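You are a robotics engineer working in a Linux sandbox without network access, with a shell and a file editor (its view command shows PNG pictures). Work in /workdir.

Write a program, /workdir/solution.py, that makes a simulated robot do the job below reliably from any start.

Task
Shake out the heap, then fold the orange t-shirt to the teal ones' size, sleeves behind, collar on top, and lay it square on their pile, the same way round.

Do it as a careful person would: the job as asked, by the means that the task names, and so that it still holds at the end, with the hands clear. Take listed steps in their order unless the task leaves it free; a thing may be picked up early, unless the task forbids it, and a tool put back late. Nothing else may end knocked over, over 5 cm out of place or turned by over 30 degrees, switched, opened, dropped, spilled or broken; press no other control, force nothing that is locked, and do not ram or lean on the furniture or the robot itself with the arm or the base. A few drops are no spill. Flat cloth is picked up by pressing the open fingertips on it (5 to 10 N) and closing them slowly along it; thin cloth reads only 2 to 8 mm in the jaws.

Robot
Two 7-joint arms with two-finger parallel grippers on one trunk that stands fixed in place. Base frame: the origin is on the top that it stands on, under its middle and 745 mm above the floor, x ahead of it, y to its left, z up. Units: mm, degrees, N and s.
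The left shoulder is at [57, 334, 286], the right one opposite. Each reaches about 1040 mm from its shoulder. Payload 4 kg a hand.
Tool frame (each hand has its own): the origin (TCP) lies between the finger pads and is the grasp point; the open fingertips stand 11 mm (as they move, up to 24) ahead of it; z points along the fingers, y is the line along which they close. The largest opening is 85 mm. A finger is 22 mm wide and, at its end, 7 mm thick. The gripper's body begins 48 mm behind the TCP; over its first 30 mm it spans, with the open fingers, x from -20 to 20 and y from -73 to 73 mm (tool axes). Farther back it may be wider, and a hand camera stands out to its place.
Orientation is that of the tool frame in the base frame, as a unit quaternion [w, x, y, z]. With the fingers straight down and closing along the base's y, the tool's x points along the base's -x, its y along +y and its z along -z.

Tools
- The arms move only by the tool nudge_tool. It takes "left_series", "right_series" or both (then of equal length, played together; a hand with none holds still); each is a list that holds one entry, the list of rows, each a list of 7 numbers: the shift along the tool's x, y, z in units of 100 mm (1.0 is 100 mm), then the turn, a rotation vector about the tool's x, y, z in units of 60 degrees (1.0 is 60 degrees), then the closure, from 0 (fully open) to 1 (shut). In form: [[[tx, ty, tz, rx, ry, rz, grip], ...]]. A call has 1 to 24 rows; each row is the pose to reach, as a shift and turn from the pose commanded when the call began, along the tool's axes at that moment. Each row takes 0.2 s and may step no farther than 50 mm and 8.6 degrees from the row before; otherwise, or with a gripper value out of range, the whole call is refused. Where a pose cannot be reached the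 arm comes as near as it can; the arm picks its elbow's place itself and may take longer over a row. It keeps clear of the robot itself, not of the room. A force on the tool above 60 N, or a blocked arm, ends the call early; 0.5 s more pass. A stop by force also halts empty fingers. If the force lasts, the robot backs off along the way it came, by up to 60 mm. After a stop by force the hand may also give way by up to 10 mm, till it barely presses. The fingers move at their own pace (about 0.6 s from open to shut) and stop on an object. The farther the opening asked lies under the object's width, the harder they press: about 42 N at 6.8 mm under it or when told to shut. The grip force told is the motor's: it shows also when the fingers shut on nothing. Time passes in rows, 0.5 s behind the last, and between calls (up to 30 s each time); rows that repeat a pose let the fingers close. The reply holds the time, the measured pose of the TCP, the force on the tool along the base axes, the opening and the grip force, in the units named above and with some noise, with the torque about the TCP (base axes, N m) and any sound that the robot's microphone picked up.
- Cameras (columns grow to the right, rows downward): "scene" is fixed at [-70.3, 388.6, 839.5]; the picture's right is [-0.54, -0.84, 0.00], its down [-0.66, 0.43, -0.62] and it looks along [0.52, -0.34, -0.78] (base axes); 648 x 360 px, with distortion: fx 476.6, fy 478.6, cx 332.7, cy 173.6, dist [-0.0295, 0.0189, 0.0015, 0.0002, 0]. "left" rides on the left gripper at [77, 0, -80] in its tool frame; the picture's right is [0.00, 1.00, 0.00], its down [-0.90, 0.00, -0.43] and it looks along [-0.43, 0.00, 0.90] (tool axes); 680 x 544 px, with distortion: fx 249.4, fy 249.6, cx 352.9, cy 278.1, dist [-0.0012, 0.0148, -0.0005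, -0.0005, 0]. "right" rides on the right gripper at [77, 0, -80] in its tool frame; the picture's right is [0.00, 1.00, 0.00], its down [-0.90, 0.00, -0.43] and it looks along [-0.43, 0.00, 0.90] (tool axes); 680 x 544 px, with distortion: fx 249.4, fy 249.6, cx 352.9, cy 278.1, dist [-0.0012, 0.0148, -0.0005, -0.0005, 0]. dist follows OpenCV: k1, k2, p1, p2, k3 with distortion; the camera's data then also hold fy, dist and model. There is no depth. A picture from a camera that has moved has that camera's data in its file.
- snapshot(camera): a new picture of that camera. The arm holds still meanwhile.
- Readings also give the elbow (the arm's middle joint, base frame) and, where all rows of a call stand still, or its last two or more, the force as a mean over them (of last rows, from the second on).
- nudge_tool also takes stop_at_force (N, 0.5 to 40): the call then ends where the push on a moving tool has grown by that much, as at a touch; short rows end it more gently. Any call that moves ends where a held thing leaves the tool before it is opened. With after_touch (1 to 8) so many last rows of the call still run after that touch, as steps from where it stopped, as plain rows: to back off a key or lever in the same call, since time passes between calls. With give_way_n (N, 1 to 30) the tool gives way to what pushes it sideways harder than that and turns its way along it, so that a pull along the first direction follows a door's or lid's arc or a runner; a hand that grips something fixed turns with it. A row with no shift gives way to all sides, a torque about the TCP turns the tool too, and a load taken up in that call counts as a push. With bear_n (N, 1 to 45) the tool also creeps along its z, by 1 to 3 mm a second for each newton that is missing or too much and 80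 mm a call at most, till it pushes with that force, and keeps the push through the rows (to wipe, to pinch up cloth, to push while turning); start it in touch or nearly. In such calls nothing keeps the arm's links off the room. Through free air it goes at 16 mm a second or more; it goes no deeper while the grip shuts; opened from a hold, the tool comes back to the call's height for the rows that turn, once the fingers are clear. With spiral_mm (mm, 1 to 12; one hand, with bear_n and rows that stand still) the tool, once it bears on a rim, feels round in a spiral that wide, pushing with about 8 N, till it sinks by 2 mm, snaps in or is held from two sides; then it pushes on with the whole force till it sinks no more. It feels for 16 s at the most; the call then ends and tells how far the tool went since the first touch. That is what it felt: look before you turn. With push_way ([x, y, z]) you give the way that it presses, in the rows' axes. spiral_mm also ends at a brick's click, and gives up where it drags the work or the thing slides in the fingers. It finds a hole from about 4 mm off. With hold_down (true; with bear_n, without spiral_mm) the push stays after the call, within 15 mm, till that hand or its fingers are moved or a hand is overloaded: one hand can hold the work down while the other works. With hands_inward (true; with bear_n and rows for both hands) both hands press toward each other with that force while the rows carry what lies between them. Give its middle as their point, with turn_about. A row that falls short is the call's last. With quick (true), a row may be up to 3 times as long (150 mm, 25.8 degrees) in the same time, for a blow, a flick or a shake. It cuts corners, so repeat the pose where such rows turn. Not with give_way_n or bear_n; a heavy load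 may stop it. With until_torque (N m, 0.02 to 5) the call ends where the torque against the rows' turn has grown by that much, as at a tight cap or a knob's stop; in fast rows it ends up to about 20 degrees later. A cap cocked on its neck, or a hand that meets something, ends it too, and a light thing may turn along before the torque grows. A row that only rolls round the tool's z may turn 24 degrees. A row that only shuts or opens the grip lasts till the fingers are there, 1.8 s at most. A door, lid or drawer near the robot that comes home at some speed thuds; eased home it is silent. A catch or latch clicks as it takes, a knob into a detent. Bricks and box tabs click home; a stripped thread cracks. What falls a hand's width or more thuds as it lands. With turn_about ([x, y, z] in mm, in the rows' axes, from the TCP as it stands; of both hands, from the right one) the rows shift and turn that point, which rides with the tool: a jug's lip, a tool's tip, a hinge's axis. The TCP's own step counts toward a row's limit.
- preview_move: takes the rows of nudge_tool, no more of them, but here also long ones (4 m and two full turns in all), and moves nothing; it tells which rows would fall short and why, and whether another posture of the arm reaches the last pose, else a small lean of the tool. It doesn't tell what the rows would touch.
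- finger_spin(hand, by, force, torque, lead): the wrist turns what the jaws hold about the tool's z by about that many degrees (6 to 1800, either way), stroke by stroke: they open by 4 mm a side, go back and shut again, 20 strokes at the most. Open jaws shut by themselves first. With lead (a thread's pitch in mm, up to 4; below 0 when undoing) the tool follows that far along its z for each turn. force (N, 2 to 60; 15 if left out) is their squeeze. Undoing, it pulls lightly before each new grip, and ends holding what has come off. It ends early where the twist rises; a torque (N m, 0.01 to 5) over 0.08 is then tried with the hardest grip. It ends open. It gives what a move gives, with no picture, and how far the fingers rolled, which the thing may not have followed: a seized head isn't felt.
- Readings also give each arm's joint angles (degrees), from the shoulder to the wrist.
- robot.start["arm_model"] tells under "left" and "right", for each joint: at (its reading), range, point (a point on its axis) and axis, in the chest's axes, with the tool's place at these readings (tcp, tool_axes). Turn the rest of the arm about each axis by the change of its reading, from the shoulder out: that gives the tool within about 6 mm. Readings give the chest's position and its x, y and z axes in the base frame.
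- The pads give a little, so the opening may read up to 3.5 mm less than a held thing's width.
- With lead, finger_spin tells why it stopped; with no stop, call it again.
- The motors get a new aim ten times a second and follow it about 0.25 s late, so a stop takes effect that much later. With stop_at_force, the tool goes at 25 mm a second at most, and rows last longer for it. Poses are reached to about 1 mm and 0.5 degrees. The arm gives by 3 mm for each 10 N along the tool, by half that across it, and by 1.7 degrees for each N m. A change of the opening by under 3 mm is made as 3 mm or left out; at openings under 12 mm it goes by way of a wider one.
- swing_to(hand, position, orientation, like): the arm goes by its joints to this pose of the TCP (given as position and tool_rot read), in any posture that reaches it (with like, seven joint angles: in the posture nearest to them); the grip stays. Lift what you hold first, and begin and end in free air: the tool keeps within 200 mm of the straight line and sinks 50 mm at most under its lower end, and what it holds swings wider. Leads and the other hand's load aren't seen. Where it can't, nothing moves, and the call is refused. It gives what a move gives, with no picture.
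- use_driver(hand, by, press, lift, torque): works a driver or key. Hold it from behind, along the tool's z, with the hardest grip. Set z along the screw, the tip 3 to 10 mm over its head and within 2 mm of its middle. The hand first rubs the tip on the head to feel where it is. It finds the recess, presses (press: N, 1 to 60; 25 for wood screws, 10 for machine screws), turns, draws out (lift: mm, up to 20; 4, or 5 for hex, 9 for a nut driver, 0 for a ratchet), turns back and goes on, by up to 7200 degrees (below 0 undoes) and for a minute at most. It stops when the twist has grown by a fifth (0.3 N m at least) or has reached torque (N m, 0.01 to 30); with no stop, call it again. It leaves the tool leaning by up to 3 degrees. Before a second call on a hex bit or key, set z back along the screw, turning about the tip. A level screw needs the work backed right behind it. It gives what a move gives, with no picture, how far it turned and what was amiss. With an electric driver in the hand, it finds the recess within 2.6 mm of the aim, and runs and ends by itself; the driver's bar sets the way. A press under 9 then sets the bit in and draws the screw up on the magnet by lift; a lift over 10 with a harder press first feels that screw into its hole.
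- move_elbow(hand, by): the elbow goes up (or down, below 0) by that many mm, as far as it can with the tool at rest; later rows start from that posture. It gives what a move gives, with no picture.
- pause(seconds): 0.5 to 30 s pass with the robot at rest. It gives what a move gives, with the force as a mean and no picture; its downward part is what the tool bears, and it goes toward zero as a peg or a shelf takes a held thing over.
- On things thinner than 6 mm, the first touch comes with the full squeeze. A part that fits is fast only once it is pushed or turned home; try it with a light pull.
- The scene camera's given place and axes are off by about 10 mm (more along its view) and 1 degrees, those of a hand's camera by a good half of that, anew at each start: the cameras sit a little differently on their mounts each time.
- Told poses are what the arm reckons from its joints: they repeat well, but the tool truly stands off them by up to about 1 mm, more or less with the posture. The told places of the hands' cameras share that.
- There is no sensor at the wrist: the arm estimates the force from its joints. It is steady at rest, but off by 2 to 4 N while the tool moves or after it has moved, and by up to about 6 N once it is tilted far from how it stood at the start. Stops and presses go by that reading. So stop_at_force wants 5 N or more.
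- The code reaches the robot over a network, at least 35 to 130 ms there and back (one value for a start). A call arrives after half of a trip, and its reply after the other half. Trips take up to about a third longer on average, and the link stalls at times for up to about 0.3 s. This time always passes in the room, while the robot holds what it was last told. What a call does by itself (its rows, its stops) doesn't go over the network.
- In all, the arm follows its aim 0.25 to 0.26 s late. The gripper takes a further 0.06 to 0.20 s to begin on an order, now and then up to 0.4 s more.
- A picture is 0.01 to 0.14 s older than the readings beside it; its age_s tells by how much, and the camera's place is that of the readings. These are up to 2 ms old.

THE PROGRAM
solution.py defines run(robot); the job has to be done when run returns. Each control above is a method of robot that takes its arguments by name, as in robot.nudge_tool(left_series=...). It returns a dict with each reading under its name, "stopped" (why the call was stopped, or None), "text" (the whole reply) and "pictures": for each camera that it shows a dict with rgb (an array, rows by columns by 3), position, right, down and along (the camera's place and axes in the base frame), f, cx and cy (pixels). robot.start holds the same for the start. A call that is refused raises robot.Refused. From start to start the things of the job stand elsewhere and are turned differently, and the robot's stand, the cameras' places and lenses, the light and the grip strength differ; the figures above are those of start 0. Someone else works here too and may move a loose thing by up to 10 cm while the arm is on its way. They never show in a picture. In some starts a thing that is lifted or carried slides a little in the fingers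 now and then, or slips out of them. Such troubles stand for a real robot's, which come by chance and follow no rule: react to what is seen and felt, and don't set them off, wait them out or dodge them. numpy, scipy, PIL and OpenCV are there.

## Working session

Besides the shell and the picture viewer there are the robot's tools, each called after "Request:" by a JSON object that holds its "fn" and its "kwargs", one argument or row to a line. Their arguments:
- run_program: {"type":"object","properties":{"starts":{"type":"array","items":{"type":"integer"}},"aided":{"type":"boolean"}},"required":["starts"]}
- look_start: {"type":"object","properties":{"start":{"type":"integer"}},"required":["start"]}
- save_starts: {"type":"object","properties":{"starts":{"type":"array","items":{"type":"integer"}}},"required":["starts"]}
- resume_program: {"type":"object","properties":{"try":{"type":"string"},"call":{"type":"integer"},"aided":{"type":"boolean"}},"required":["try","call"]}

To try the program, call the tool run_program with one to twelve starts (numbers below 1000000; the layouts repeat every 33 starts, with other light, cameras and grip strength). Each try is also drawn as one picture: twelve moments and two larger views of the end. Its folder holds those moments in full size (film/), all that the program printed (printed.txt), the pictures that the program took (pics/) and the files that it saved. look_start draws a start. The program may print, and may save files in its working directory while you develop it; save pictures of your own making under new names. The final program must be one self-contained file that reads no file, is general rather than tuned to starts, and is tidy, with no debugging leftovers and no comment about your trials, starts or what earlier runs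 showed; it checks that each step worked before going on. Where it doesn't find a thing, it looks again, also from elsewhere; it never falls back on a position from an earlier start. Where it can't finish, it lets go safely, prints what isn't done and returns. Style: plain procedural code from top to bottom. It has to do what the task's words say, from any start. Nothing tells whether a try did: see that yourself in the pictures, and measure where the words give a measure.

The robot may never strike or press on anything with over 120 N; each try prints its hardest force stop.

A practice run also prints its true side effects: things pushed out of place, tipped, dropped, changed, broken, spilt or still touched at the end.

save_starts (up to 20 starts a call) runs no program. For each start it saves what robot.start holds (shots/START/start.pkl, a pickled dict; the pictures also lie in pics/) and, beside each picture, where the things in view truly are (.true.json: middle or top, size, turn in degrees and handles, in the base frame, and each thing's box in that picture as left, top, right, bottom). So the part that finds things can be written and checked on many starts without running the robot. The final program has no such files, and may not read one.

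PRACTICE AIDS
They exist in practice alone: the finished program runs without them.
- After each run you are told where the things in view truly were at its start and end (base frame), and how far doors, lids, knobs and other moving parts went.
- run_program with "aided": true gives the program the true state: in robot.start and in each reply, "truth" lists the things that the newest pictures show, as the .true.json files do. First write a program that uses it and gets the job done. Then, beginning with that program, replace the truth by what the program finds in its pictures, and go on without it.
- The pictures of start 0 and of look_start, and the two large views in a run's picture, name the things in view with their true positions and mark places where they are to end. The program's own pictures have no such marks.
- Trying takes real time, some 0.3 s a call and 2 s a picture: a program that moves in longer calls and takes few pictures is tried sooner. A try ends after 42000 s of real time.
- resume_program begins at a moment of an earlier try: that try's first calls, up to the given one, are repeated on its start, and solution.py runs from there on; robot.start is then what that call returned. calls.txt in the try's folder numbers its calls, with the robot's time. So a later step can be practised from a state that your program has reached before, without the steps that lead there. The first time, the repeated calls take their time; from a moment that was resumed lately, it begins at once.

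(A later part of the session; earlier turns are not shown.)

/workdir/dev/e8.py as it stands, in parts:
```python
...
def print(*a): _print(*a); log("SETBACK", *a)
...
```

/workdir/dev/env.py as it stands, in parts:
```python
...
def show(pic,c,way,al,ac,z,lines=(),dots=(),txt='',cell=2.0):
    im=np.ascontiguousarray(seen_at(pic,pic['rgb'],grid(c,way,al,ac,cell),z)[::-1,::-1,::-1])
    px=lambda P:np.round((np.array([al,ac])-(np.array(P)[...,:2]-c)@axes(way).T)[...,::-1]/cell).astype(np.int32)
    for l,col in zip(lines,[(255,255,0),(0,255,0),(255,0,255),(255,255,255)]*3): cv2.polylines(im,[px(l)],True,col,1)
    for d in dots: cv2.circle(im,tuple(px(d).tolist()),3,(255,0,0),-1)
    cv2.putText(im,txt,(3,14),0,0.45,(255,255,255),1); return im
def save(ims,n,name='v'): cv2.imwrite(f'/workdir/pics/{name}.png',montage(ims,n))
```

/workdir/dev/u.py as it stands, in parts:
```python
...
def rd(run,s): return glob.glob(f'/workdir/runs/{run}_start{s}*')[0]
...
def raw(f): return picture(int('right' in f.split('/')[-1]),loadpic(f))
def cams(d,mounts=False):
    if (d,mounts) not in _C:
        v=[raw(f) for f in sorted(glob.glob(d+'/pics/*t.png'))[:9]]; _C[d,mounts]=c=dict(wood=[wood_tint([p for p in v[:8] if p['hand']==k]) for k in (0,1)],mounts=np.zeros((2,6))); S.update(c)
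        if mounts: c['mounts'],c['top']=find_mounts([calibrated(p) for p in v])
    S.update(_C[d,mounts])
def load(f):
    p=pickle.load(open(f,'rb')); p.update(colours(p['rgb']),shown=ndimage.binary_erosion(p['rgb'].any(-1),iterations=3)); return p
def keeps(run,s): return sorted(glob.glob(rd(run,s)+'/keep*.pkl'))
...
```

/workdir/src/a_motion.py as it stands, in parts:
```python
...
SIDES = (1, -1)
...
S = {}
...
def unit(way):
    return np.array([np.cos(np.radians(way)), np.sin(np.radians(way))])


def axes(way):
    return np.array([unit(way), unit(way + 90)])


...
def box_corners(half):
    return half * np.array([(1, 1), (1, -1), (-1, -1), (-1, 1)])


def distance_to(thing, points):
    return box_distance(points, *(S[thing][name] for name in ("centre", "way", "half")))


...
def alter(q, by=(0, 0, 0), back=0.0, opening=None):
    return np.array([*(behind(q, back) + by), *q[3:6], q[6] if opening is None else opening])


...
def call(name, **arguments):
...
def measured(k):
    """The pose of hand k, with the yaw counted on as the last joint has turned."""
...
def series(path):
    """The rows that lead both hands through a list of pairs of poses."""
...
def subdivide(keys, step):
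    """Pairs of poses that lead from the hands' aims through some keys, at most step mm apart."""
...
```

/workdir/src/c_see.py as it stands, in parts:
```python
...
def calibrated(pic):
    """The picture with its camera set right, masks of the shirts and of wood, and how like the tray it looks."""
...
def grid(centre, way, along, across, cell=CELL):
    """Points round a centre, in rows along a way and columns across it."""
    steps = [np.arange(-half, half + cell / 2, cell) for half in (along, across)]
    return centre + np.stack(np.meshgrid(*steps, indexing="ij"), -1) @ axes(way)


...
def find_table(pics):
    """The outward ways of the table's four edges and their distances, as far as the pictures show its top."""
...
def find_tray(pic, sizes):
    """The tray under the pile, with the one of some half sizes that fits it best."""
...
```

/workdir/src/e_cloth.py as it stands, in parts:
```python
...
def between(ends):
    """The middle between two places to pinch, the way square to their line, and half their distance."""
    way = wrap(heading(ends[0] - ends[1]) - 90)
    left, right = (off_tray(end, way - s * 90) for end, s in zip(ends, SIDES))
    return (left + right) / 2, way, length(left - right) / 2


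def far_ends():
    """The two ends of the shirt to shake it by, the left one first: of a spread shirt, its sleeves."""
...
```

Request:
{"fn": "run_program", "kwargs": {
  "starts": [234,238,242,246,263,253,243,249,260,261,262,248]
}}

```text
start 234: the program ran to its end; ended at 286 s after 170 calls; force stops 0; side effects: none; picture: runs/018_start234/film.png
truly, at the start (base frame, mm): orange t-shirt middle [185.0, -140.0, 31.0], its own corners (two of the hem, then the upper outer ends) [[218.0, -146.0, 8.0], [200.0, -127.0, 1.0], [179.0, -36.0, 1.0], [158.0, -240.0, 2.0]], the middle of its top edge [139.0, -132.0, 2.0], 22% lying open; folded teal t-shirt middle [431.0, 57.0, 36.0], turned 65.0 degrees; folded teal t-shirt middle [434.0, 63.0, 15.0], turned 63.0 degrees; linen tray middle [435.0, 61.0, 6.0], turned 64.0 degrees
truly, at the end (base frame, mm): orange t-shirt middle [445.0, 49.0, 61.0], its own corners (two of the hem, then the upper outer ends) [[328.0, -8.0, 32.0], [377.0, 132.0, 51.0], [438.0, 21.0, 73.0], [448.0, 74.0, 61.0]], the middle of its top edge [328.0, 95.0, 48.0], 30% lying open; folded teal t-shirt middle [428.0, 55.0, 36.0], turned 65.0 degrees; folded teal t-shirt middle [431.0, 62.0, 15.0], turned 63.0 degrees; linen tray middle [431.0, 60.0, 6.0], turned 64.0 degrees

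start 238: the program ran to its end; ended at 296 s after 168 calls; force stops 0; side effects: none; picture: runs/018_start238/film.png
truly, at the start (base frame, mm): orange t-shirt middle [228.0, -39.0, 31.0], its own corners (two of the hem, then the upper outer ends) [[259.0, -52.0, 8.0], [245.0, -30.0, 1.0], [243.0, 64.0, 1.0], [181.0, -131.0, 2.0]], the middle of its top edge [184.0, -22.0, 2.0], 21% lying open; folded teal t-shirt middle [414.0, 187.0, 36.0], turned 62.0 degrees; folded teal t-shirt middle [415.0, 191.0, 15.0], turned 59.0 degrees; linen tray middle [417.0, 191.0, 6.0], turned 61.0 degrees
truly, at the end (base frame, mm): orange t-shirt middle [422.0, 181.0, 64.0], its own corners (two of the hem, then the upper outer ends) [[351.0, 179.0, 64.0], [381.0, 256.0, 51.0], [394.0, 174.0, 66.0], [372.0, 208.0, 65.0]], the middle of its top edge [318.0, 243.0, 48.0], 29% lying open; folded teal t-shirt middle [413.0, 188.0, 36.0], turned 62.0 degrees; folded teal t-shirt middle [414.0, 192.0, 15.0], turned 59.0 degrees; linen tray middle [417.0, 192.0, 6.0], turned 61.0 degrees

start 242: the program ran to its end; ended at 232 s after 131 calls; force stops 0; side effects: none; picture: runs/018_start242/film.png
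truly, at the start (base frame, mm): orange t-shirt middle [268.0, -88.0, 31.0], its own corners (two of the hem, then the upper outer ends) [[291.0, -112.0, 8.0], [287.0, -86.0, 1.0], [324.0, 0.0, 1.0], [187.0, -152.0, 2.0]], the middle of its top edge [235.0, -54.0, 2.0], 22% lying open; folded teal t-shirt middle [542.0, 69.0, 36.0], turned 64.0 degrees; folded teal t-shirt middle [544.0, 74.0, 15.0], turned 61.0 degrees; linen tray middle [545.0, 73.0, 6.0], turned 63.0 degrees
truly, at the end (base frame, mm): orange t-shirt middle [560.0, 64.0, 63.0], its own corners (two of the hem, then the upper outer ends) [[462.0, 55.0, 54.0], [508.0, 158.0, 52.0], [551.0, 49.0, 70.0], [567.0, 114.0, 70.0]], the middle of its top edge [455.0, 122.0, 48.0], 27% lying open; folded teal t-shirt middle [542.0, 69.0, 36.0], turned 64.0 degrees; linen tray middle [545.0, 73.0, 6.0], turned 63.0 degrees

start 246: the program ran to its end; ended at 302 s after 168 calls; force stops 0; side effects: none; picture: runs/018_start246/film.png
truly, at the start (base frame, mm): orange t-shirt middle [202.0, -194.0, 31.0], its own corners (two of the hem, then the upper outer ends) [[230.0, -214.0, 8.0], [221.0, -189.0, 1.0], [240.0, -98.0, 1.0], [135.0, -273.0, 2.0]], the middle of its top edge [163.0, -168.0, 2.0], 21% lying open; folded teal t-shirt middle [385.0, 0.0, 36.0], turned 26.0 degrees; folded teal t-shirt middle [392.0, 1.0, 15.0], turned 24.0 degrees; linen tray middle [390.0, 2.0, 6.0], turned 25.0 degrees
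truly, at the end (base frame, mm): orange t-shirt middle [390.0, -16.0, 62.0], its own corners (two of the hem, then the upper outer ends) [[291.0, 47.0, 54.0], [417.0, 85.0, 55.0], [388.0, -28.0, 67.0], [384.0, 8.0, 52.0]], the middle of its top edge [323.0, 84.0, 48.0], 29% lying open; folded teal t-shirt middle [383.0, 2.0, 36.0], turned 27.0 degrees; folded teal t-shirt middle [391.0, 2.0, 15.0], turned 24.0 degrees; linen tray middle [388.0, 3.0, 6.0], turned 25.0 degrees

start 263: the program ran to its end; ended at 315 s after 185 calls; force stops 0; side effects: none; picture: runs/018_start263/film.png
truly, at the start (base frame, mm): orange t-shirt middle [186.0, 88.0, 31.0], its own corners (two of the hem, then the upper outer ends) [[209.0, 62.0, 8.0], [206.0, 89.0, 1.0], [245.0, 173.0, 1.0], [103.0, 26.0, 2.0]], the middle of its top edge [154.0, 122.0, 2.0], 22% lying open; folded teal t-shirt middle [448.0, 272.0, 36.0], turned 40.0 degrees; folded teal t-shirt middle [459.0, 280.0, 15.0], turned 37.0 degrees; linen tray middle [453.0, 275.0, 6.0], turned 38.0 degrees
truly, at the end (base frame, mm): orange t-shirt middle [458.0, 258.0, 62.0], its own corners (two of the hem, then the upper outer ends) [[398.0, 322.0, 55.0], [439.0, 364.0, 52.0], [472.0, 250.0, 52.0], [444.0, 309.0, 52.0]], the middle of its top edge [371.0, 339.0, 48.0], 27% lying open; folded teal t-shirt middle [447.0, 269.0, 36.0], turned 40.0 degrees; folded teal t-shirt middle [458.0, 277.0, 15.0], turned 37.0 degrees; linen tray middle [452.0, 272.0, 6.0], turned 38.0 degrees

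start 253: the program ran to its end; ended at 269 s after 147 calls; force stops 0; side effects: linen tray was pushed out of place; picture: runs/018_start253/film.png
truly, at the start (base frame, mm): orange t-shirt middle [159.0, -158.0, 31.0], its own corners (two of the hem, then the upper outer ends) [[191.0, -168.0, 8.0], [175.0, -147.0, 1.0], [165.0, -54.0, 1.0], [119.0, -254.0, 2.0]], the middle of its top edge [113.0, -145.0, 2.0], 22% lying open; folded teal t-shirt middle [371.0, 1.0, 36.0], turned 40.0 degrees; folded teal t-shirt middle [382.0, 9.0, 15.0], turned 37.0 degrees; linen tray middle [376.0, 3.0, 6.0], turned 39.0 degrees
truly, at the end (base frame, mm): orange t-shirt middle [364.0, -81.0, 17.0], its own corners (two of the hem, then the upper outer ends) [[497.0, -109.0, 4.0], [450.0, -60.0, 22.0], [344.0, -38.0, 8.0], [355.0, -69.0, 16.0]], the middle of its top edge [456.0, -127.0, 2.0], 26% lying open
fold_in_half: the shirt does not lie at full length.
fold_in_half: the shirt does not lie at full length.
Not done: the shirt is not folded to size.
Not done: the tray is not back in its place.

start 243: the program ran to its end; ended at 253 s after 131 calls; force stops 0; side effects: none; picture: runs/018_start243/film.png
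truly, at the start (base frame, mm): orange t-shirt middle [245.0, -120.0, 31.0], its own corners (two of the hem, then the upper outer ends) [[279.0, -123.0, 8.0], [258.0, -106.0, 1.0], [226.0, -18.0, 1.0], [230.0, -223.0, 2.0]], the middle of its top edge [198.0, -118.0, 2.0], 21% lying open; balcony door left sash middle [212.0, -741.0, 362.0], slid to 0.0 (shut 0.0, open 600.0); folded teal t-shirt middle [307.0, 165.0, 36.0], turned 105.0 degrees; folded teal t-shirt middle [304.0, 167.0, 15.0], turned 102.0 degrees; linen tray middle [306.0, 170.0, 6.0], turned 104.0 degrees
truly, at the end (base frame, mm): orange t-shirt middle [322.0, 170.0, 62.0], its own corners (two of the hem, then the upper outer ends) [[227.0, 99.0, 53.0], [197.0, 219.0, 48.0], [293.0, 128.0, 69.0], [312.0, 178.0, 57.0]], the middle of its top edge [217.0, 141.0, 56.0], 27% lying open; folded teal t-shirt middle [307.0, 165.0, 36.0], turned 105.0 degrees; folded teal t-shirt middle [304.0, 167.0, 15.0], turned 102.0 degrees; linen tray middle [306.0, 170.0, 6.0], turned 104.0 degrees
truly, parts that move: balcony door left sash slides from 0 (shut) to 600 (open) mm: 0 at the start, 0 to 0 on the way, 0 at the end

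start 249: the program ran to its end; ended at 235 s after 132 calls; force stops 0; side effects: none; picture: runs/018_start249/film.png
truly, at the start (base frame, mm): orange t-shirt middle [286.0, 80.0, 31.0], its own corners (two of the hem, then the upper outer ends) [[311.0, 103.0, 8.0], [285.0, 99.0, 1.0], [199.0, 138.0, 1.0], [348.0, -2.0, 2.0]], the middle of its top edge [251.0, 48.0, 2.0], 21% lying open; folded teal t-shirt middle [309.0, 351.0, 36.0], turned 119.0 degrees; folded teal t-shirt middle [306.0, 363.0, 15.0], turned 116.0 degrees; linen tray middle [307.0, 356.0, 6.0], turned 118.0 degrees
truly, at the end (base frame, mm): orange t-shirt middle [323.0, 357.0, 62.0], its own corners (two of the hem, then the upper outer ends) [[271.0, 276.0, 51.0], [217.0, 355.0, 51.0], [321.0, 354.0, 59.0], [281.0, 348.0, 57.0]], the middle of its top edge [220.0, 297.0, 48.0], 27% lying open; folded teal t-shirt middle [309.0, 351.0, 36.0], turned 119.0 degrees; folded teal t-shirt middle [306.0, 363.0, 15.0], turned 116.0 degrees; linen tray middle [307.0, 356.0, 6.0], turned 118.0 degrees
truly, parts that move: balcony door left sash slides from 0 (shut) to 600 (open) mm: 0 at the start, 0 to 0 on the way, 0 at the end

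start 260: the program ran to its end; ended at 245 s after 127 calls; force stops 0; side effects: none; picture: runs/018_start260/film.png
truly, at the start (base frame, mm): orange t-shirt middle [397.0, -99.0, 31.0], its own corners (two of the hem, then the upper outer ends) [[430.0, -89.0, 8.0], [404.0, -81.0, 1.0], [343.0, -11.0, 1.0], [420.0, -200.0, 2.0]], the middle of its top edge [353.0, -115.0, 2.0], 22% lying open; folded teal t-shirt middle [406.0, 273.0, 36.0], turned 101.0 degrees; folded teal t-shirt middle [404.0, 275.0, 15.0], turned 99.0 degrees; linen tray middle [406.0, 278.0, 6.0], turned 100.0 degrees; balcony door left sash middle [262.0, -641.0, 362.0], slid to 0.0 (shut 0.0, open 600.0)
truly, at the end (base frame, mm): orange t-shirt middle [415.0, 275.0, 63.0], its own corners (two of the hem, then the upper outer ends) [[347.0, 212.0, 48.0], [321.0, 325.0, 49.0], [418.0, 269.0, 62.0], [363.0, 262.0, 75.0]], the middle of its top edge [301.0, 245.0, 48.0], 28% lying open; folded teal t-shirt middle [406.0, 273.0, 36.0], turned 101.0 degrees; folded teal t-shirt middle [404.0, 275.0, 15.0], turned 99.0 degrees; linen tray middle [406.0, 278.0, 6.0], turned 100.0 degrees
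truly, parts that move: balcony door left sash slides from 0 (shut) to 600 (open) mm: 0 at the start, 0 to 0 on the way, 0 at the end

start 261: the program ran to its end; ended at 237 s after 129 calls; force stops 0; side effects: none; picture: runs/018_start261/film.png
truly, at the start (base frame, mm): orange t-shirt middle [315.0, 13.0, 31.0], its own corners (two of the hem, then the upper outer ends) [[348.0, 17.0, 8.0], [324.0, 29.0, 1.0], [276.0, 109.0, 1.0], [320.0, -91.0, 2.0]], the middle of its top edge [268.0, 5.0, 2.0], 21% lying open; folded teal t-shirt middle [374.0, 383.0, 36.0], turned 83.0 degrees; folded teal t-shirt middle [377.0, 398.0, 15.0], turned 80.0 degrees; linen tray middle [376.0, 388.0, 6.0], turned 82.0 degrees
truly, at the end (base frame, mm): orange t-shirt middle [384.0, 384.0, 62.0], its own corners (two of the hem, then the upper outer ends) [[285.0, 364.0, 57.0], [318.0, 421.0, 52.0], [374.0, 385.0, 72.0], [367.0, 400.0, 61.0]], the middle of its top edge [262.0, 403.0, 48.0], 28% lying open; folded teal t-shirt middle [374.0, 383.0, 36.0], turned 83.0 degrees; folded teal t-shirt middle [377.0, 398.0, 15.0], turned 80.0 degrees; linen tray middle [376.0, 388.0, 6.0], turned 82.0 degrees; balcony door left sash middle [211.0, -541.0, 362.0], slid to 0.0 (shut 0.0, open 600.0)
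truly, parts that move: balcony door left sash slides from 0 (shut) to 600 (open) mm: 0 at the start, 0 to 0 on the way, 0 at the end
Not done: the collar is not seen in the middle on top.

start 262: the program ran to its end; ended at 294 s after 184 calls; force stops 3, the hardest at 73 N; side effects: child pile was pushed out of place; linen tray was pushed out of place; picture: runs/018_start262/film.png
truly, at the start (base frame, mm): orange t-shirt middle [320.0, 101.0, 31.0], its own corners (two of the hem, then the upper outer ends) [[354.0, 100.0, 8.0], [332.0, 115.0, 1.0], [298.0, 203.0, 1.0], [308.0, -2.0, 2.0]], the middle of its top edge [273.0, 101.0, 2.0], 21% lying open; folded teal t-shirt middle [314.0, 346.0, 36.0], turned 98.0 degrees; folded teal t-shirt middle [311.0, 349.0, 15.0], turned 95.0 degrees; linen tray middle [314.0, 351.0, 6.0], turned 97.0 degrees
truly, at the end (base frame, mm): orange t-shirt middle [367.0, -54.0, 17.0], its own corners (two of the hem, then the upper outer ends) [[451.0, 6.0, 18.0], [233.0, -76.0, 13.0], [251.0, -143.0, 22.0], [530.0, 37.0, 5.0]], the middle of its top edge [387.0, -180.0, 2.0], 40% lying open; balcony door left sash middle [212.0, -541.0, 362.0], slid to 0.0 (shut 0.0, open 600.0); folded teal t-shirt middle [303.0, 50.0, 43.0], turned 23.0 degrees; linen tray middle [393.0, -228.0, 12.0], turned -25.0 degrees
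truly, parts that move: balcony door left sash slides from 0 (shut) to 600 (open) mm: 0 at the start, 0 to 0 on the way, 0 at the end
shake_out: stopped in row 4 (left hand): the held thing left the tool; the commanded pose is now the measured one.
shake_out: stopped in row 4 (left hand): the force on the tool passed its limit at 61 N (the readings are from after the stop); the commanded pose is now the measured one.
shake_out: stopped in row 5 (right hand): the force on the tool passed its limit at 73 N (the readings are from after the stop); the commanded pose is now the measured one.
shake_out: stopped in row 8 (left hand): the force on the tool passed its limit at 65 N (the readings are from after the stop); the commanded pose is now the measured one.
lay_flat: a hand holds nothing.
Not done: the shirt is not spread flat.

start 248: the program ran to its end; ended at 301 s after 172 calls; force stops 0; side effects: none; picture: runs/018_start248/film.png
truly, at the start (base frame, mm): orange t-shirt middle [261.0, -87.0, 31.0], its own corners (two of the hem, then the upper outer ends) [[283.0, -113.0, 8.0], [280.0, -86.0, 1.0], [321.0, -2.0, 1.0], [177.0, -148.0, 2.0]], the middle of its top edge [229.0, -52.0, 2.0], 21% lying open; folded teal t-shirt middle [491.0, 97.0, 36.0], turned 73.0 degrees; folded teal t-shirt middle [498.0, 107.0, 15.0], turned 70.0 degrees; linen tray middle [494.0, 101.0, 6.0], turned 71.0 degrees
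truly, at the end (base frame, mm): orange t-shirt middle [500.0, 97.0, 62.0], its own corners (two of the hem, then the upper outer ends) [[390.0, 65.0, 52.0], [428.0, 165.0, 57.0], [461.0, 62.0, 71.0], [478.0, 111.0, 57.0]], the middle of its top edge [393.0, 138.0, 48.0], 27% lying open; folded teal t-shirt middle [489.0, 99.0, 36.0], turned 73.0 degrees; folded teal t-shirt middle [496.0, 109.0, 15.0], turned 70.0 degrees; linen tray middle [492.0, 103.0, 6.0], turned 72.0 degrees
```

```bash
cd /workdir && mv old/017 old/018; cat dev/r.sh dev/w.py; sh dev/r.sh 018 'right\|half\|pile' 234 238 242 246 263 253 243 249 260 261 248
```

```text
#!/bin/sh
# usage: r.sh RUN 'tags' starts...
r=$1; t=$2; shift; shift
for s in "$@"; do echo $s $(grep -h "^STEP\|^REP variant" /workdir/runs/${r}_start${s}*/log.txt | cut -c5- | tr '\n' ' '); grep -h "^REP \($t\)" /workdir/runs/${r}_start${s}*/log.txt | cut -c5-190 | sed 's/\.0\b//g; s/t [0-9]* cov [0-9.]* //; s/, /,/g; s/tall //; s/ edge [-0-9]*//; s/True/T/g; s/False/F/g' | head -6 | tr '\n' ' '; echo; done
# usage: RUN cols px start:idx|tag,... ; kept top views
exec(open('/workdir/dev/u.py').read())
ims=[]
for a in sys.argv[4:]:
    ss,ii=a.split(':')
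    for s in ss.split(','):
      for i in ii.split(','):
        p=load(keeps(sys.argv[1],s)[int(i)]) if i.lstrip('-').isdigit() else last(sys.argv[1],s,i)
        if p: ims.append(tile(p,f'{s}:{i} '+p['tag'],int(sys.argv[3])))
save(ims,int(sys.argv[2]))
234 tray shake flat left right half pile tray
right 421 [92,87,85,83,74] [85,90,91,89,89] half 215 [185,182,182,183,182] pile 237 [158,195,192,190,184] beyond [[2,4],[8,5]] -1.1 T T collar [113,10] 
238 tray shake flat left right half pile tray
right 428 [86,89,93,95,95] [81,83,84,78,80] half 211 [189,188,189,192,189] pile 230 [188,196,187,185,185] beyond [[-5,6],[1,11]] -0.2 T T collar [114,-4] 
242 shake flat left right half pile
right 436 [89,88,85,82,78] [78,85,86,85,83] half 220 [178,178,178,174,177] pile 231 [169,194,195,176,177] beyond [[2,-4],[2,6]] -1.8 T T collar [113,-2] 
246 tray shake flat left right half pile tray
right 434 [87,93,94,95,88] [94,94,95,89,74] half 215 [197,188,182,183,187] pile 223 [174,202,203,196,191] beyond [[-4,-1],[6,8]] 0.6 T T collar [108,12] 
263 tray shake flat left left right half pile tray
right 441 [80,92,99,103,100] [82,84,82,83,85] half 223 [193,188,184,191,175] pile 231 [184,198,197,189,187] beyond [[-3,-4],[4,13]] 4.8 T T collar [111,0] 
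253 tray shake flat left right half half half
right 429 [82,90,91,112,118] [76,84,85,85,85] half 241 [152,200,205,207,109] half 243 [145,199,207,208,109] half 243 [134,198,206,207,110] 
243 shake flat left right half pile
right 436 [84,89,90,90,88] [82,85,86,81,88] half 199 [182,175,175,183,180] pile 225 [192,203,199,190,179] beyond [[-1,-11],[13,8]] -3.5 T T collar [105,8] 
249 shake flat left right half pile
right 437 [85,89,90,89,87] [75,77,78,76,80] half 215 [175,176,181,184,182] pile 230 [185,190,179,173,174] beyond [[-1,2],[-3,8]] 1.6 T T collar [114,0] 
260 shake flat left right half pile
right 439 [86,88,93,94,98] [82,86,87,86,81] half 213 [180,177,178,178,176] pile 233 [191,195,192,188,185] beyond [[-5,5],[4,7]] -1.2 T T collar [116,8] 
261 shake flat left right half pile
right 438 [84,94,96,97,92] [77,84,84,80,83] half 213 [181,185,187,187,183] pile 226 [183,193,187,182,184] beyond [[-10,9],[3,6]] 2.1 T F collar [112,-10] 
248 tray shake flat left right half pile tray
right 433 [87,87,89,87,83] [83,79,87,86,98] half 208 [182,179,182,184,183] pile 228 [188,191,182,174,176] beyond [[-3,-2],[2,3]] 1.7 T T collar [110,-10] 
```

```bash
cd /workdir && python3 dev/w.py 018 4 400 234,238,242,246,263,243,249,260,261,248:pile
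```

```text
(no output)
```

View /workdir/pics/v.png

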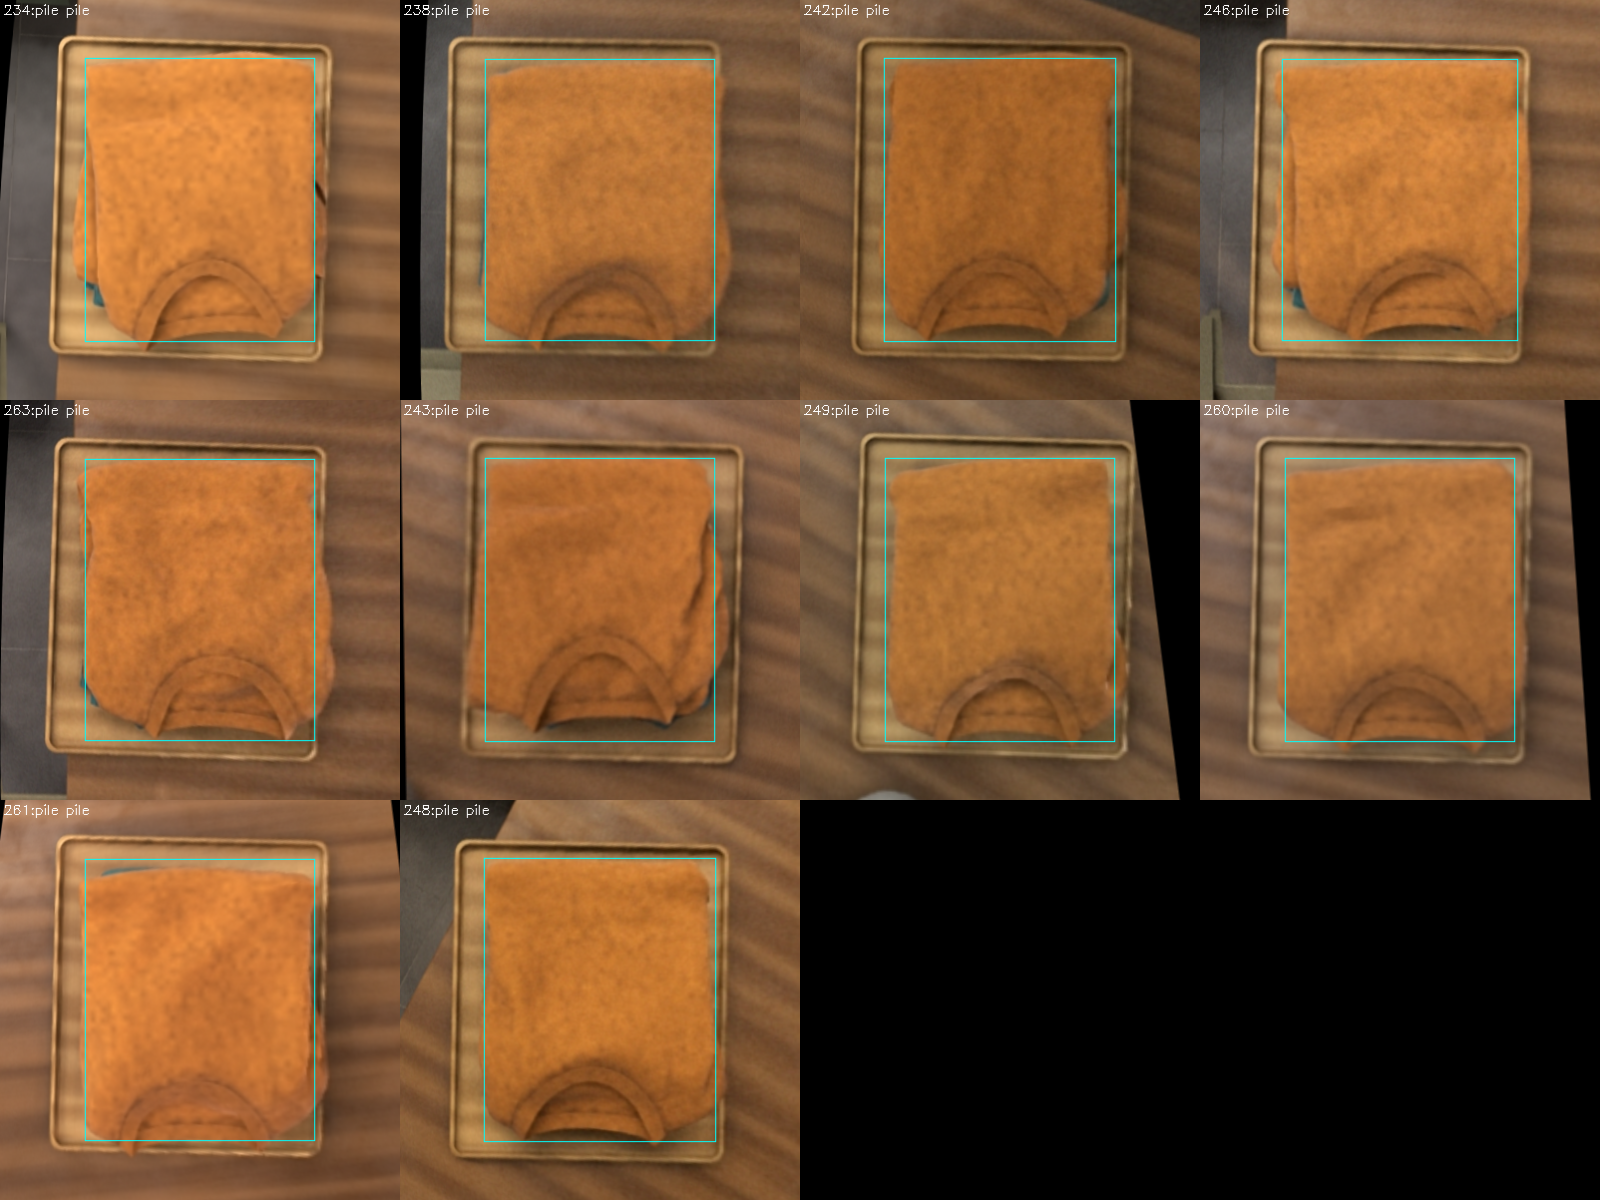

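View /workdir/runs/018_start262/film.png

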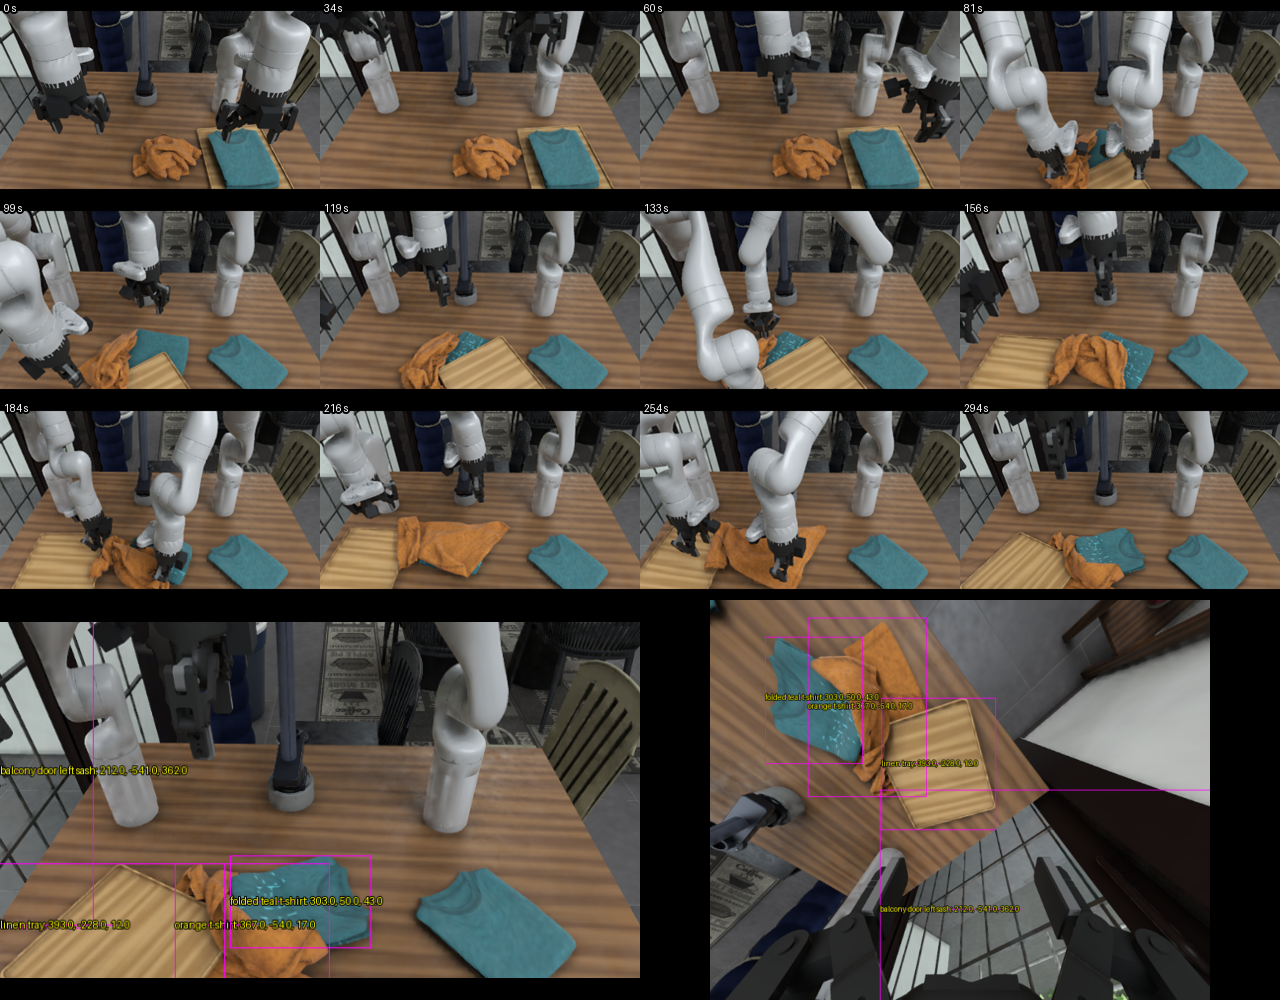

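```bash
cd /workdir && cat dev/u.py; grep -v "TRUTH\|preview" runs/018_start262/log.txt | sed -n 18,45p | sed 's/ sw [0-9]* j \[[^]]*\]//g' | cut -c1-250; ls runs/018_start262/pics | head -40
```

```text
exec(open('/workdir/dev/env.py').read())
import pickle
def rd(run,s): return glob.glob(f'/workdir/runs/{run}_start{s}*')[0]
_C={}
def raw(f): return picture(int('right' in f.split('/')[-1]),loadpic(f))
def cams(d,mounts=False):
    if (d,mounts) not in _C:
        v=[raw(f) for f in sorted(glob.glob(d+'/pics/*t.png'))[:9]]; _C[d,mounts]=c=dict(wood=[wood_tint([p for p in v[:8] if p['hand']==k]) for k in (0,1)],mounts=np.zeros((2,6))); S.update(c)
        if mounts: c['mounts'],c['top']=find_mounts([calibrated(p) for p in v])
    S.update(_C[d,mounts])
def load(f):
    p=pickle.load(open(f,'rb')); p.update(colours(p['rgb']),shown=ndimage.binary_erosion(p['rgb'].any(-1),iterations=3)); return p
def keeps(run,s): return sorted(glob.glob(rd(run,s)+'/keep*.pkl'))
def last(run,s,tag):
    fs=[f for f in keeps(run,s) if pickle.load(open(f,'rb'))['tag']==tag]
    return load(fs[-1]) if fs else None
def tile(p,txt,px=260):
    sh,pl=p['shirt'],p['pile']; on=sh['z']>30; w=pl['way'] if on else sh['way']; q=local(sh['edge'],0,w)
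    c=pl['centre'] if on else (q.max(0)+q.min(0))/2@axes(w); h=160 if on else max(np.ptp(q,axis=0).max()/2+20,150)
    box=pl['centre']+(pl['half']+4)*np.array([(1,1),(1,-1),(-1,-1),(-1,1)])@axes(pl['way'])
    return cv2.resize(show(p,c,w,h,h,sh['z'],lines=[box],txt=txt,cell=2*h/px),(px,px))
24 nudge_tool t=62.9 real 196 | [292, 193, 101, 106, 3, 5] g 44.9 F [1, 0, 1] | [347, 0, 99, 286, 0, -9] g 44.9 F [0, -1, 0]
28 nudge_tool t=67.1 real 354 | [292, 190, 4, 106, -1, 2] g 8.2 F [1, -2, 14] | [348, 1, 4, 284, 1, -9] g 4.7 F [-1, 0, 6]
29 nudge_tool t=70.7 real 543 | [420, 120, 370, 90, 5, -4] g 6.2 F [2, -1, -4] | [419, -119, 370, 267, 2, 1] g 4.7 F [-2, 0, -1]
30 nudge_tool t=75.5 real 746 | [420, 212, 350, 90, 6, -3] g 5.9 F [2, -5, -1] | [420, -212, 350, 268, 6, 2] g 4.7 F [-1, 3, -1] !! ["stopped in row 10 (left hand): the force on the tool changed by as much as was asked; the commanded pose now lies on
32 nudge_tool t=77.3 real 818 | [420, 193, 412, 90, 2, -3] g 0.0 F [2, 0, 0] | [419, -194, 411, 270, 3, 3] g 4.3 F [0, 0, -1] !! ['stopped in row 4 (left hand): the held thing left the tool; the commanded pose is now the measured one']
SETBACK shake_out: stopped in row 4 (left hand): the held thing left the tool; the commanded pose is now the measured one.
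34 nudge_tool t=81.3 real 969 | [417, 140, 70, 90, 4, -4] g 0.0 F [1, 2, 3] | [418, -81, 71, 270, 6, -4] g 4.3 F [0, 1, 0]
35 nudge_tool t=82.3 real 1006 | [418, 140, 73, 90, 4, -4] g 30.0 F [1, 0, 0] | [417, -80, 73, 270, 6, -4] g 29.6 F [0, -1, -2]
36 nudge_tool t=84.0 real 1051 | [424, 135, 150, 90, 4, -4] g 30.0 F [2, 1, 0] | [425, -86, 149, 270, 6, -4] g 29.6 F [0, 0, -1]
37 nudge_tool t=85.2 real 1068 | [390, 148, 210, 90, 4, -3] g 48.8 F [3, 0, 0] | [442, -139, 227, 265, 3, -1] g 48.0 F [0, 0, 0]
38 nudge_tool t=86.2 real 1070 | [364, 120, 270, 90, 6, -5] g 66.7 F [0, 1, 0] | [452, -152, 303, 261, 1, 0] g 67.1 F [0, 0, 0]
39 nudge_tool t=87.2 real 1074 | [335, 112, 330, 90, 8, -7] g 84.6 F [2, 0, 1] | [464, -184, 380, 256, 0, 0] g 85.0 F [0, 0, -1]
41 nudge_tool t=88.4 real 1080 | [380, 134, 346, 96, 7, -5] g 84.6 F [0, 0, 0] | [443, -157, 363, 261, 1, 1] g 85.0 F [-1, 0, 0]
42 nudge_tool t=89.6 real 1083 | [423, 158, 363, 102, 4, -3] g 84.6 F [0, 0, 0] | [419, -128, 346, 265, 2, 1] g 85.0 F [1, -1, 0]
43 nudge_tool t=90.5 real 1086 | [464, 184, 379, 108, 1, 0] g 84.6 F [0, -2, 0] | [389, -102, 330, 270, 3, 2] g 85.0 F [0, -1, -1]
REP shake t 90 cov 0.89 hem 199 edge -53
STEP shake
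45 nudge_tool t=92.5 real 1093 | [391, 138, 286, 129, 2, -4] g 72.2 F [1, 1, 0] | [436, -137, 252, 296, 7, 2] g 72.2 F [0, 0, -1]
46 swing_to t=95.0 real 1101 | [391, 139, 286, 129, 3, -4] g 72.2 F [2, 0, 0] | [436, -137, 252, 296, 6, 2] g 72.2 F [0, 0, 0]
47 nudge_tool t=97.1 real 1111 | [287, 52, 193, 149, -2, -3] g 58.9 F [1, 0, 2] | [499, -124, 177, 323, 10, 1] g 58.9 F [0, 0, 0]
48 swing_to t=99.0 real 1116 | [287, 52, 193, 149, -1, -3] g 58.9 F [1, 1, 0] | [498, -124, 177, 323, 10, 1] g 58.9 F [0, 0, 0]
49 swing_to t=101.1 real 1122 | [287, 52, 193, 149, -1, -3] g 58.9 F [1, 1, 0] | [499, -124, 177, 323, 9, 1] g 58.9 F [0, 0, 0]
50 nudge_tool t=102.5 real 1126 | [228, -41, 100, 171, -8, 2] g 45.6 F [1, 0, 1] | [507, -91, 100, 349, 13, -1] g 44.9 F [0, 1, 0]
51 swing_to t=104.5 real 1131 | [227, -42, 100, 170, -8, 2] g 45.6 F [3, 0, 0] | [507, -90, 100, 349, 13, -1] g 44.9 F [0, 0, 0]
55 nudge_tool t=106.3 real 1165 | [226, -44, 19, 171, -7, 1] g 48.8 F [0, -2, 3] | [510, -91, 16, 345, 14, -3] g 44.9 F [-1, 0, -1] !! ['stops so far: 1, the hardest at 61 N', 'stopped in row 4 (left hand): the force on the tool passed its limit at 6
SETBACK shake_out: stopped in row 4 (left hand): the force on the tool passed its limit at 61 N (the readings are from after the stop); the commanded pose is now the measured one.
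56 nudge_tool t=108.1 real 1215 | [227, -43, 23, 171, -7, 1] g 48.4 F [1, -1, -1] | [511, -91, 19, 345, 14, -3] g 44.9 F [0, 0, 0] !! ['stops so far: 1, the hardest at 61 N']
57 nudge_tool t=109.4 real 1241 | [212, -41, 138, 171, -7, 1] g 48.4 F [2, 1, 0] | [540, -98, 134, 345, 14, -4] g 44.9 F [0, 0, 1] !! ['stops so far: 1, the hardest at 61 N']
000_left.json
000_left.png
000_right.json
000_right.png
000_scene.json
000_scene.png
006_left.json
006_left.png
007_right.json
007_right.png
011_left.json
011_left.png
012_right.json
012_right.png
016_left.json
016_left.png
017_right.json
017_right.png
021_left.json
021_left.png
026_right.json
026_right.png
032_left.json
032_left.png
033_right.json
033_right.png
050_left.json
050_left.png
054_right.json
054_right.png
066_left.json
066_left.png
067_right.json
067_right.png
076_left.json
076_left.png
083_left.json
083_left.png
084_right.json
084_right.png
```

```bash
cd /workdir && cat dev/env.py && cat > dev/q1.py <<'E'
exec(open('/workdir/dev/u.py').read())
ims=[]
for s in sys.argv[2:]:
    d=rd(sys.argv[1],s); cams(d,True); fs=sorted(glob.glob(d+'/pics/*t.png'))
    p=load(keeps(sys.argv[1],s)[0]); S['pile']=p['pile']; S['shirt']=p['shirt']
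    views=[calibrated(raw(f)) for f in fs[:9]]; S['table']=find_table(views)
    S["tray"] = find_tray(views[-1], [S["pile"]["half"] + margin for margin in range(24, 50, 4)])
    S["tray"] = find_tray(views[-1], grid(S["tray"]["half"], 0, 4, 4).reshape(-1, 2))
    t=S['tray']; print(t, S['pile']['half']); e=far_ends(); m,w,h=between(e); print(e,m,w,h,distance_to('tray',e))
    box=t['centre']+box_corners(t['half'])@axes(t['way'])
    g=m+(h-6)*unit(w+90); fb=g+box_corners(np.array([29,11]))@axes(w)
    for q in (views[-1],p,calibrated(raw(fs[10]))):
        ims.append(show(q,(t['centre']+m)/2,0,250,250,10,lines=[box,fb],cell=1))
save(ims,3)
E
python3 dev/q1.py 018 262
```

```text
import sys,glob,time,re; sys.path.insert(0,'/workdir/dev')
from util import loadpic,montage,json,top
for _f in sorted(glob.glob('/workdir/src/*.py')): exec(compile(open(_f).read(),_f,'exec'))
L=json.load(open('/workdir/dev/layouts.json'))
def truths(d):
    T={}
    for l in open(d+'/log.txt'):
        if 'TRUTH' in l:
            for t in json.loads(l.split('TRUTH')[1]) or []:
                n=t['name'].split()[0]
                if n!='folded' or t['centre'][2]>25: T[n]=t
    return T
def pics(d): return [(int('right' in f),picture(loadpic(f))) for f in sorted(glob.glob(d+'/pics/*t.png'))]
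def show(pic,c,way,al,ac,z,lines=(),dots=(),txt='',cell=2.0):
    im=np.ascontiguousarray(seen_at(pic,pic['rgb'],grid(c,way,al,ac,cell),z)[::-1,::-1,::-1])
    px=lambda P:np.round((np.array([al,ac])-(np.array(P)[...,:2]-c)@axes(way).T)[...,::-1]/cell).astype(np.int32)
    for l,col in zip(lines,[(255,255,0),(0,255,0),(255,0,255),(255,255,255)]*3): cv2.polylines(im,[px(l)],True,col,1)
    for d in dots: cv2.circle(im,tuple(px(d).tolist()),3,(255,0,0),-1)
    cv2.putText(im,txt,(3,14),0,0.45,(255,255,255),1); return im
def save(ims,n,name='v'): cv2.imwrite(f'/workdir/pics/{name}.png',montage(ims,n))
{'centre': array([311.91709921, 350.61869988]), 'way': np.float64(6.864546775817871), 'half': array([143.56523132, 124.04486181])} [109.56523132  88.04486181]
[[285.51427392 213.16354373]
 [348.61721698  -6.1600289 ]] [319.27774002  95.81364451] 16.05138383454897 106.11048476475139 [  9.26921335 234.56278557]
```

View /workdir/pics/v.png

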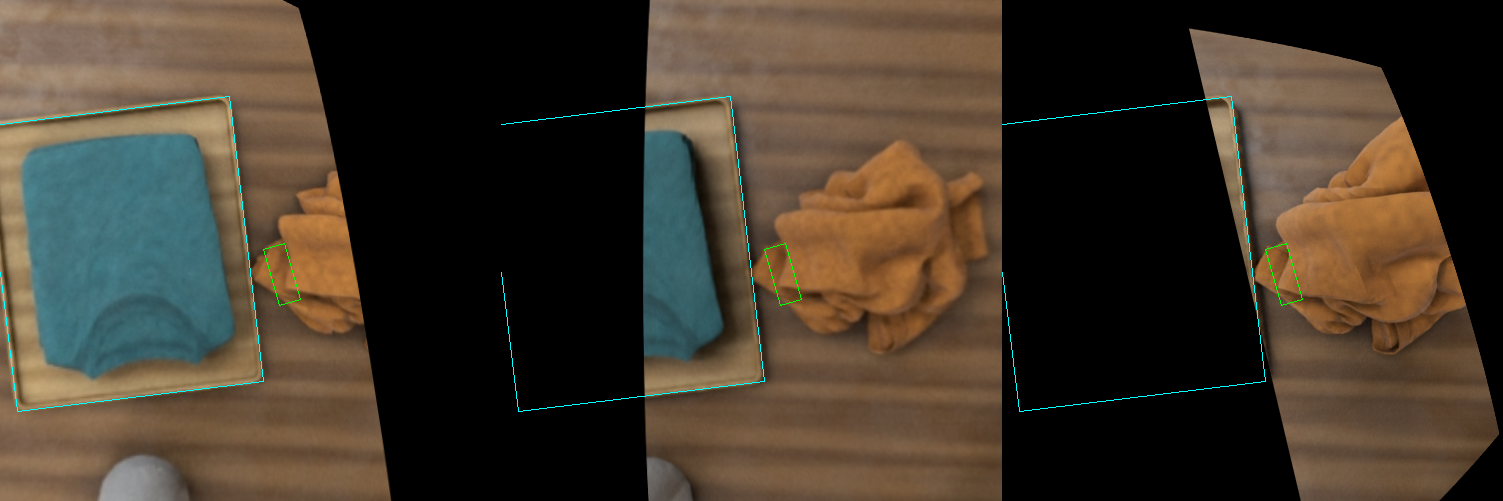

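```bash
cd /workdir && sed -n 22,32p runs/018_start262/calls.txt | cut -c1-120; cat > dev/x19.py <<'E'

def run(robot):
    S.update(robot=robot, now=robot.start)
    S["aim"] = np.array([measured(k) for k in (0, 1)]); S["aim"][:, 6] = 0
    def go(pair):
        p = subdivide([pair], 48); call("nudge_tool", **series(p)); S["aim"] = p[-1]
    for up in (0, 30, 50, 100):
        if up: go([alter(q, (0, s * up / 8, up)) for q, s in zip(S["aim"], SIDES)])
        for c in ("left", "scene"): call("snapshot", camera=c)
E
cat src/a_motion.py dev/hook.py dev/x19.py > solution.py
```

```text
22 60.0 s nudge_tool
23 61.0 s nudge_tool
24 62.9 s nudge_tool
25 63.1 s preview_move
26 63.2 s snapshot
27 63.3 s snapshot
28 67.1 s nudge_tool
29 70.7 s nudge_tool
30 75.5 s nudge_tool
31 75.7 s preview_move
32 77.3 s nudge_tool
```

Request:
{"fn": "resume_program", "kwargs": {
  "try": "018_start262",
  "call": 28,
  "aided": true
}}

```text
start 262: the program ran to its end; ended at 72 s after 11 calls; force stops 0; side effects: child tee is still touched; picture: runs/019_start262/film.png
truly, at the start (base frame, mm): orange t-shirt middle [320.0, 101.0, 31.0], its own corners (two of the hem, then the upper outer ends) [[354.0, 100.0, 8.0], [332.0, 115.0, 1.0], [298.0, 203.0, 1.0], [308.0, -2.0, 2.0]], the middle of its top edge [273.0, 101.0, 2.0], 21% lying open; folded teal t-shirt middle [314.0, 346.0, 36.0], turned 98.0 degrees; folded teal t-shirt middle [311.0, 349.0, 15.0], turned 95.0 degrees; linen tray middle [314.0, 351.0, 6.0], turned 97.0 degrees
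truly, at the end (base frame, mm): orange t-shirt middle [322.0, 118.0, 96.0], its own corners (two of the hem, then the upper outer ends) [[355.0, 101.0, 2.0], [316.0, 205.0, 2.0], [293.0, 216.0, 159.0], [335.0, -25.0, 174.0]], the middle of its top edge [290.0, 116.0, 5.0], 19% lying open; linen tray middle [310.0, 332.0, 73.0], turned 100.0 degrees; folded teal t-shirt middle [305.0, 353.0, 67.0], turned 98.0 degrees; folded teal t-shirt middle [299.0, 401.0, 64.0], turned 109.0 degrees
truly, parts that move: balcony door left sash slides from 0 (shut) to 600 (open) mm: 0 at the start, 0 to 0 on the way, 0 at the end
```

```bash
cd /workdir && ls runs/019_start262/pics/*.png; python3 - <<'E'
import cv2,glob,numpy as np
fs=sorted(glob.glob('/workdir/runs/019_start262/pics/*left.png'))[-4:]
a=np.hstack([cv2.resize(cv2.imread(f)[150:,100:600],(450,355)) for f in fs])
fs=sorted(glob.glob('/workdir/runs/019_start262/film/*'));print(fs)
cv2.imwrite('/workdir/pics/v.png',a)
E
grep -v TRUTH runs/019_start262/log.txt | cut -c1-150
```

```text
runs/019_start262/pics/037_left.png
runs/019_start262/pics/038_scene.png
runs/019_start262/pics/040_left.png
runs/019_start262/pics/041_scene.png
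runs/019_start262/pics/043_left.png
runs/019_start262/pics/044_scene.png
runs/019_start262/pics/046_left.png
runs/019_start262/pics/047_scene.png
['/workdir/runs/019_start262/film/00_0s.png', '/workdir/runs/019_start262/film/01_14s.png', '/workdir/runs/019_start262/film/02_28s.png', '/workdir/runs/019_start262/film/03_34s.png', '/workdir/runs/019_start262/film/04_42s.png', '/workdir/runs/019_start262/film/05_54s.png', '/workdir/runs/019_start262/film/06_67s.png', '/workdir/runs/019_start262/film/07_67s.png', '/workdir/runs/019_start262/film/08_68s.png', '/workdir/runs/019_start262/film/09_70s.png', '/workdir/runs/019_start262/film/10_72s.png', '/workdir/runs/019_start262/film/11_72s.png']
3 nudge_tool t=68.2 real 334 | [291, 196, 30, 106, -1, 1] g 7.4 F [2, 2, 0] sw 3 j [36, 25, 9, 140, -19, 15, 64] | [348, -4, 32, 284, 2, -9] g 4.7 F [
6 nudge_tool t=69.3 real 377 | [292, 202, 80, 106, -1, 1] g 7.4 F [1, -1, -3] sw 4 j [41, 15, 16, 137, -11, 27, 58] | [348, -10, 82, 284, 2, -9] g 4.7
9 nudge_tool t=71.5 real 441 | [291, 214, 180, 106, -1, 1] g 7.4 F [2, -2, -3] sw 1 j [44, 0, 19, 128, -1, 51, 50] | [349, -23, 181, 284, 2, -9] g 4.7
```

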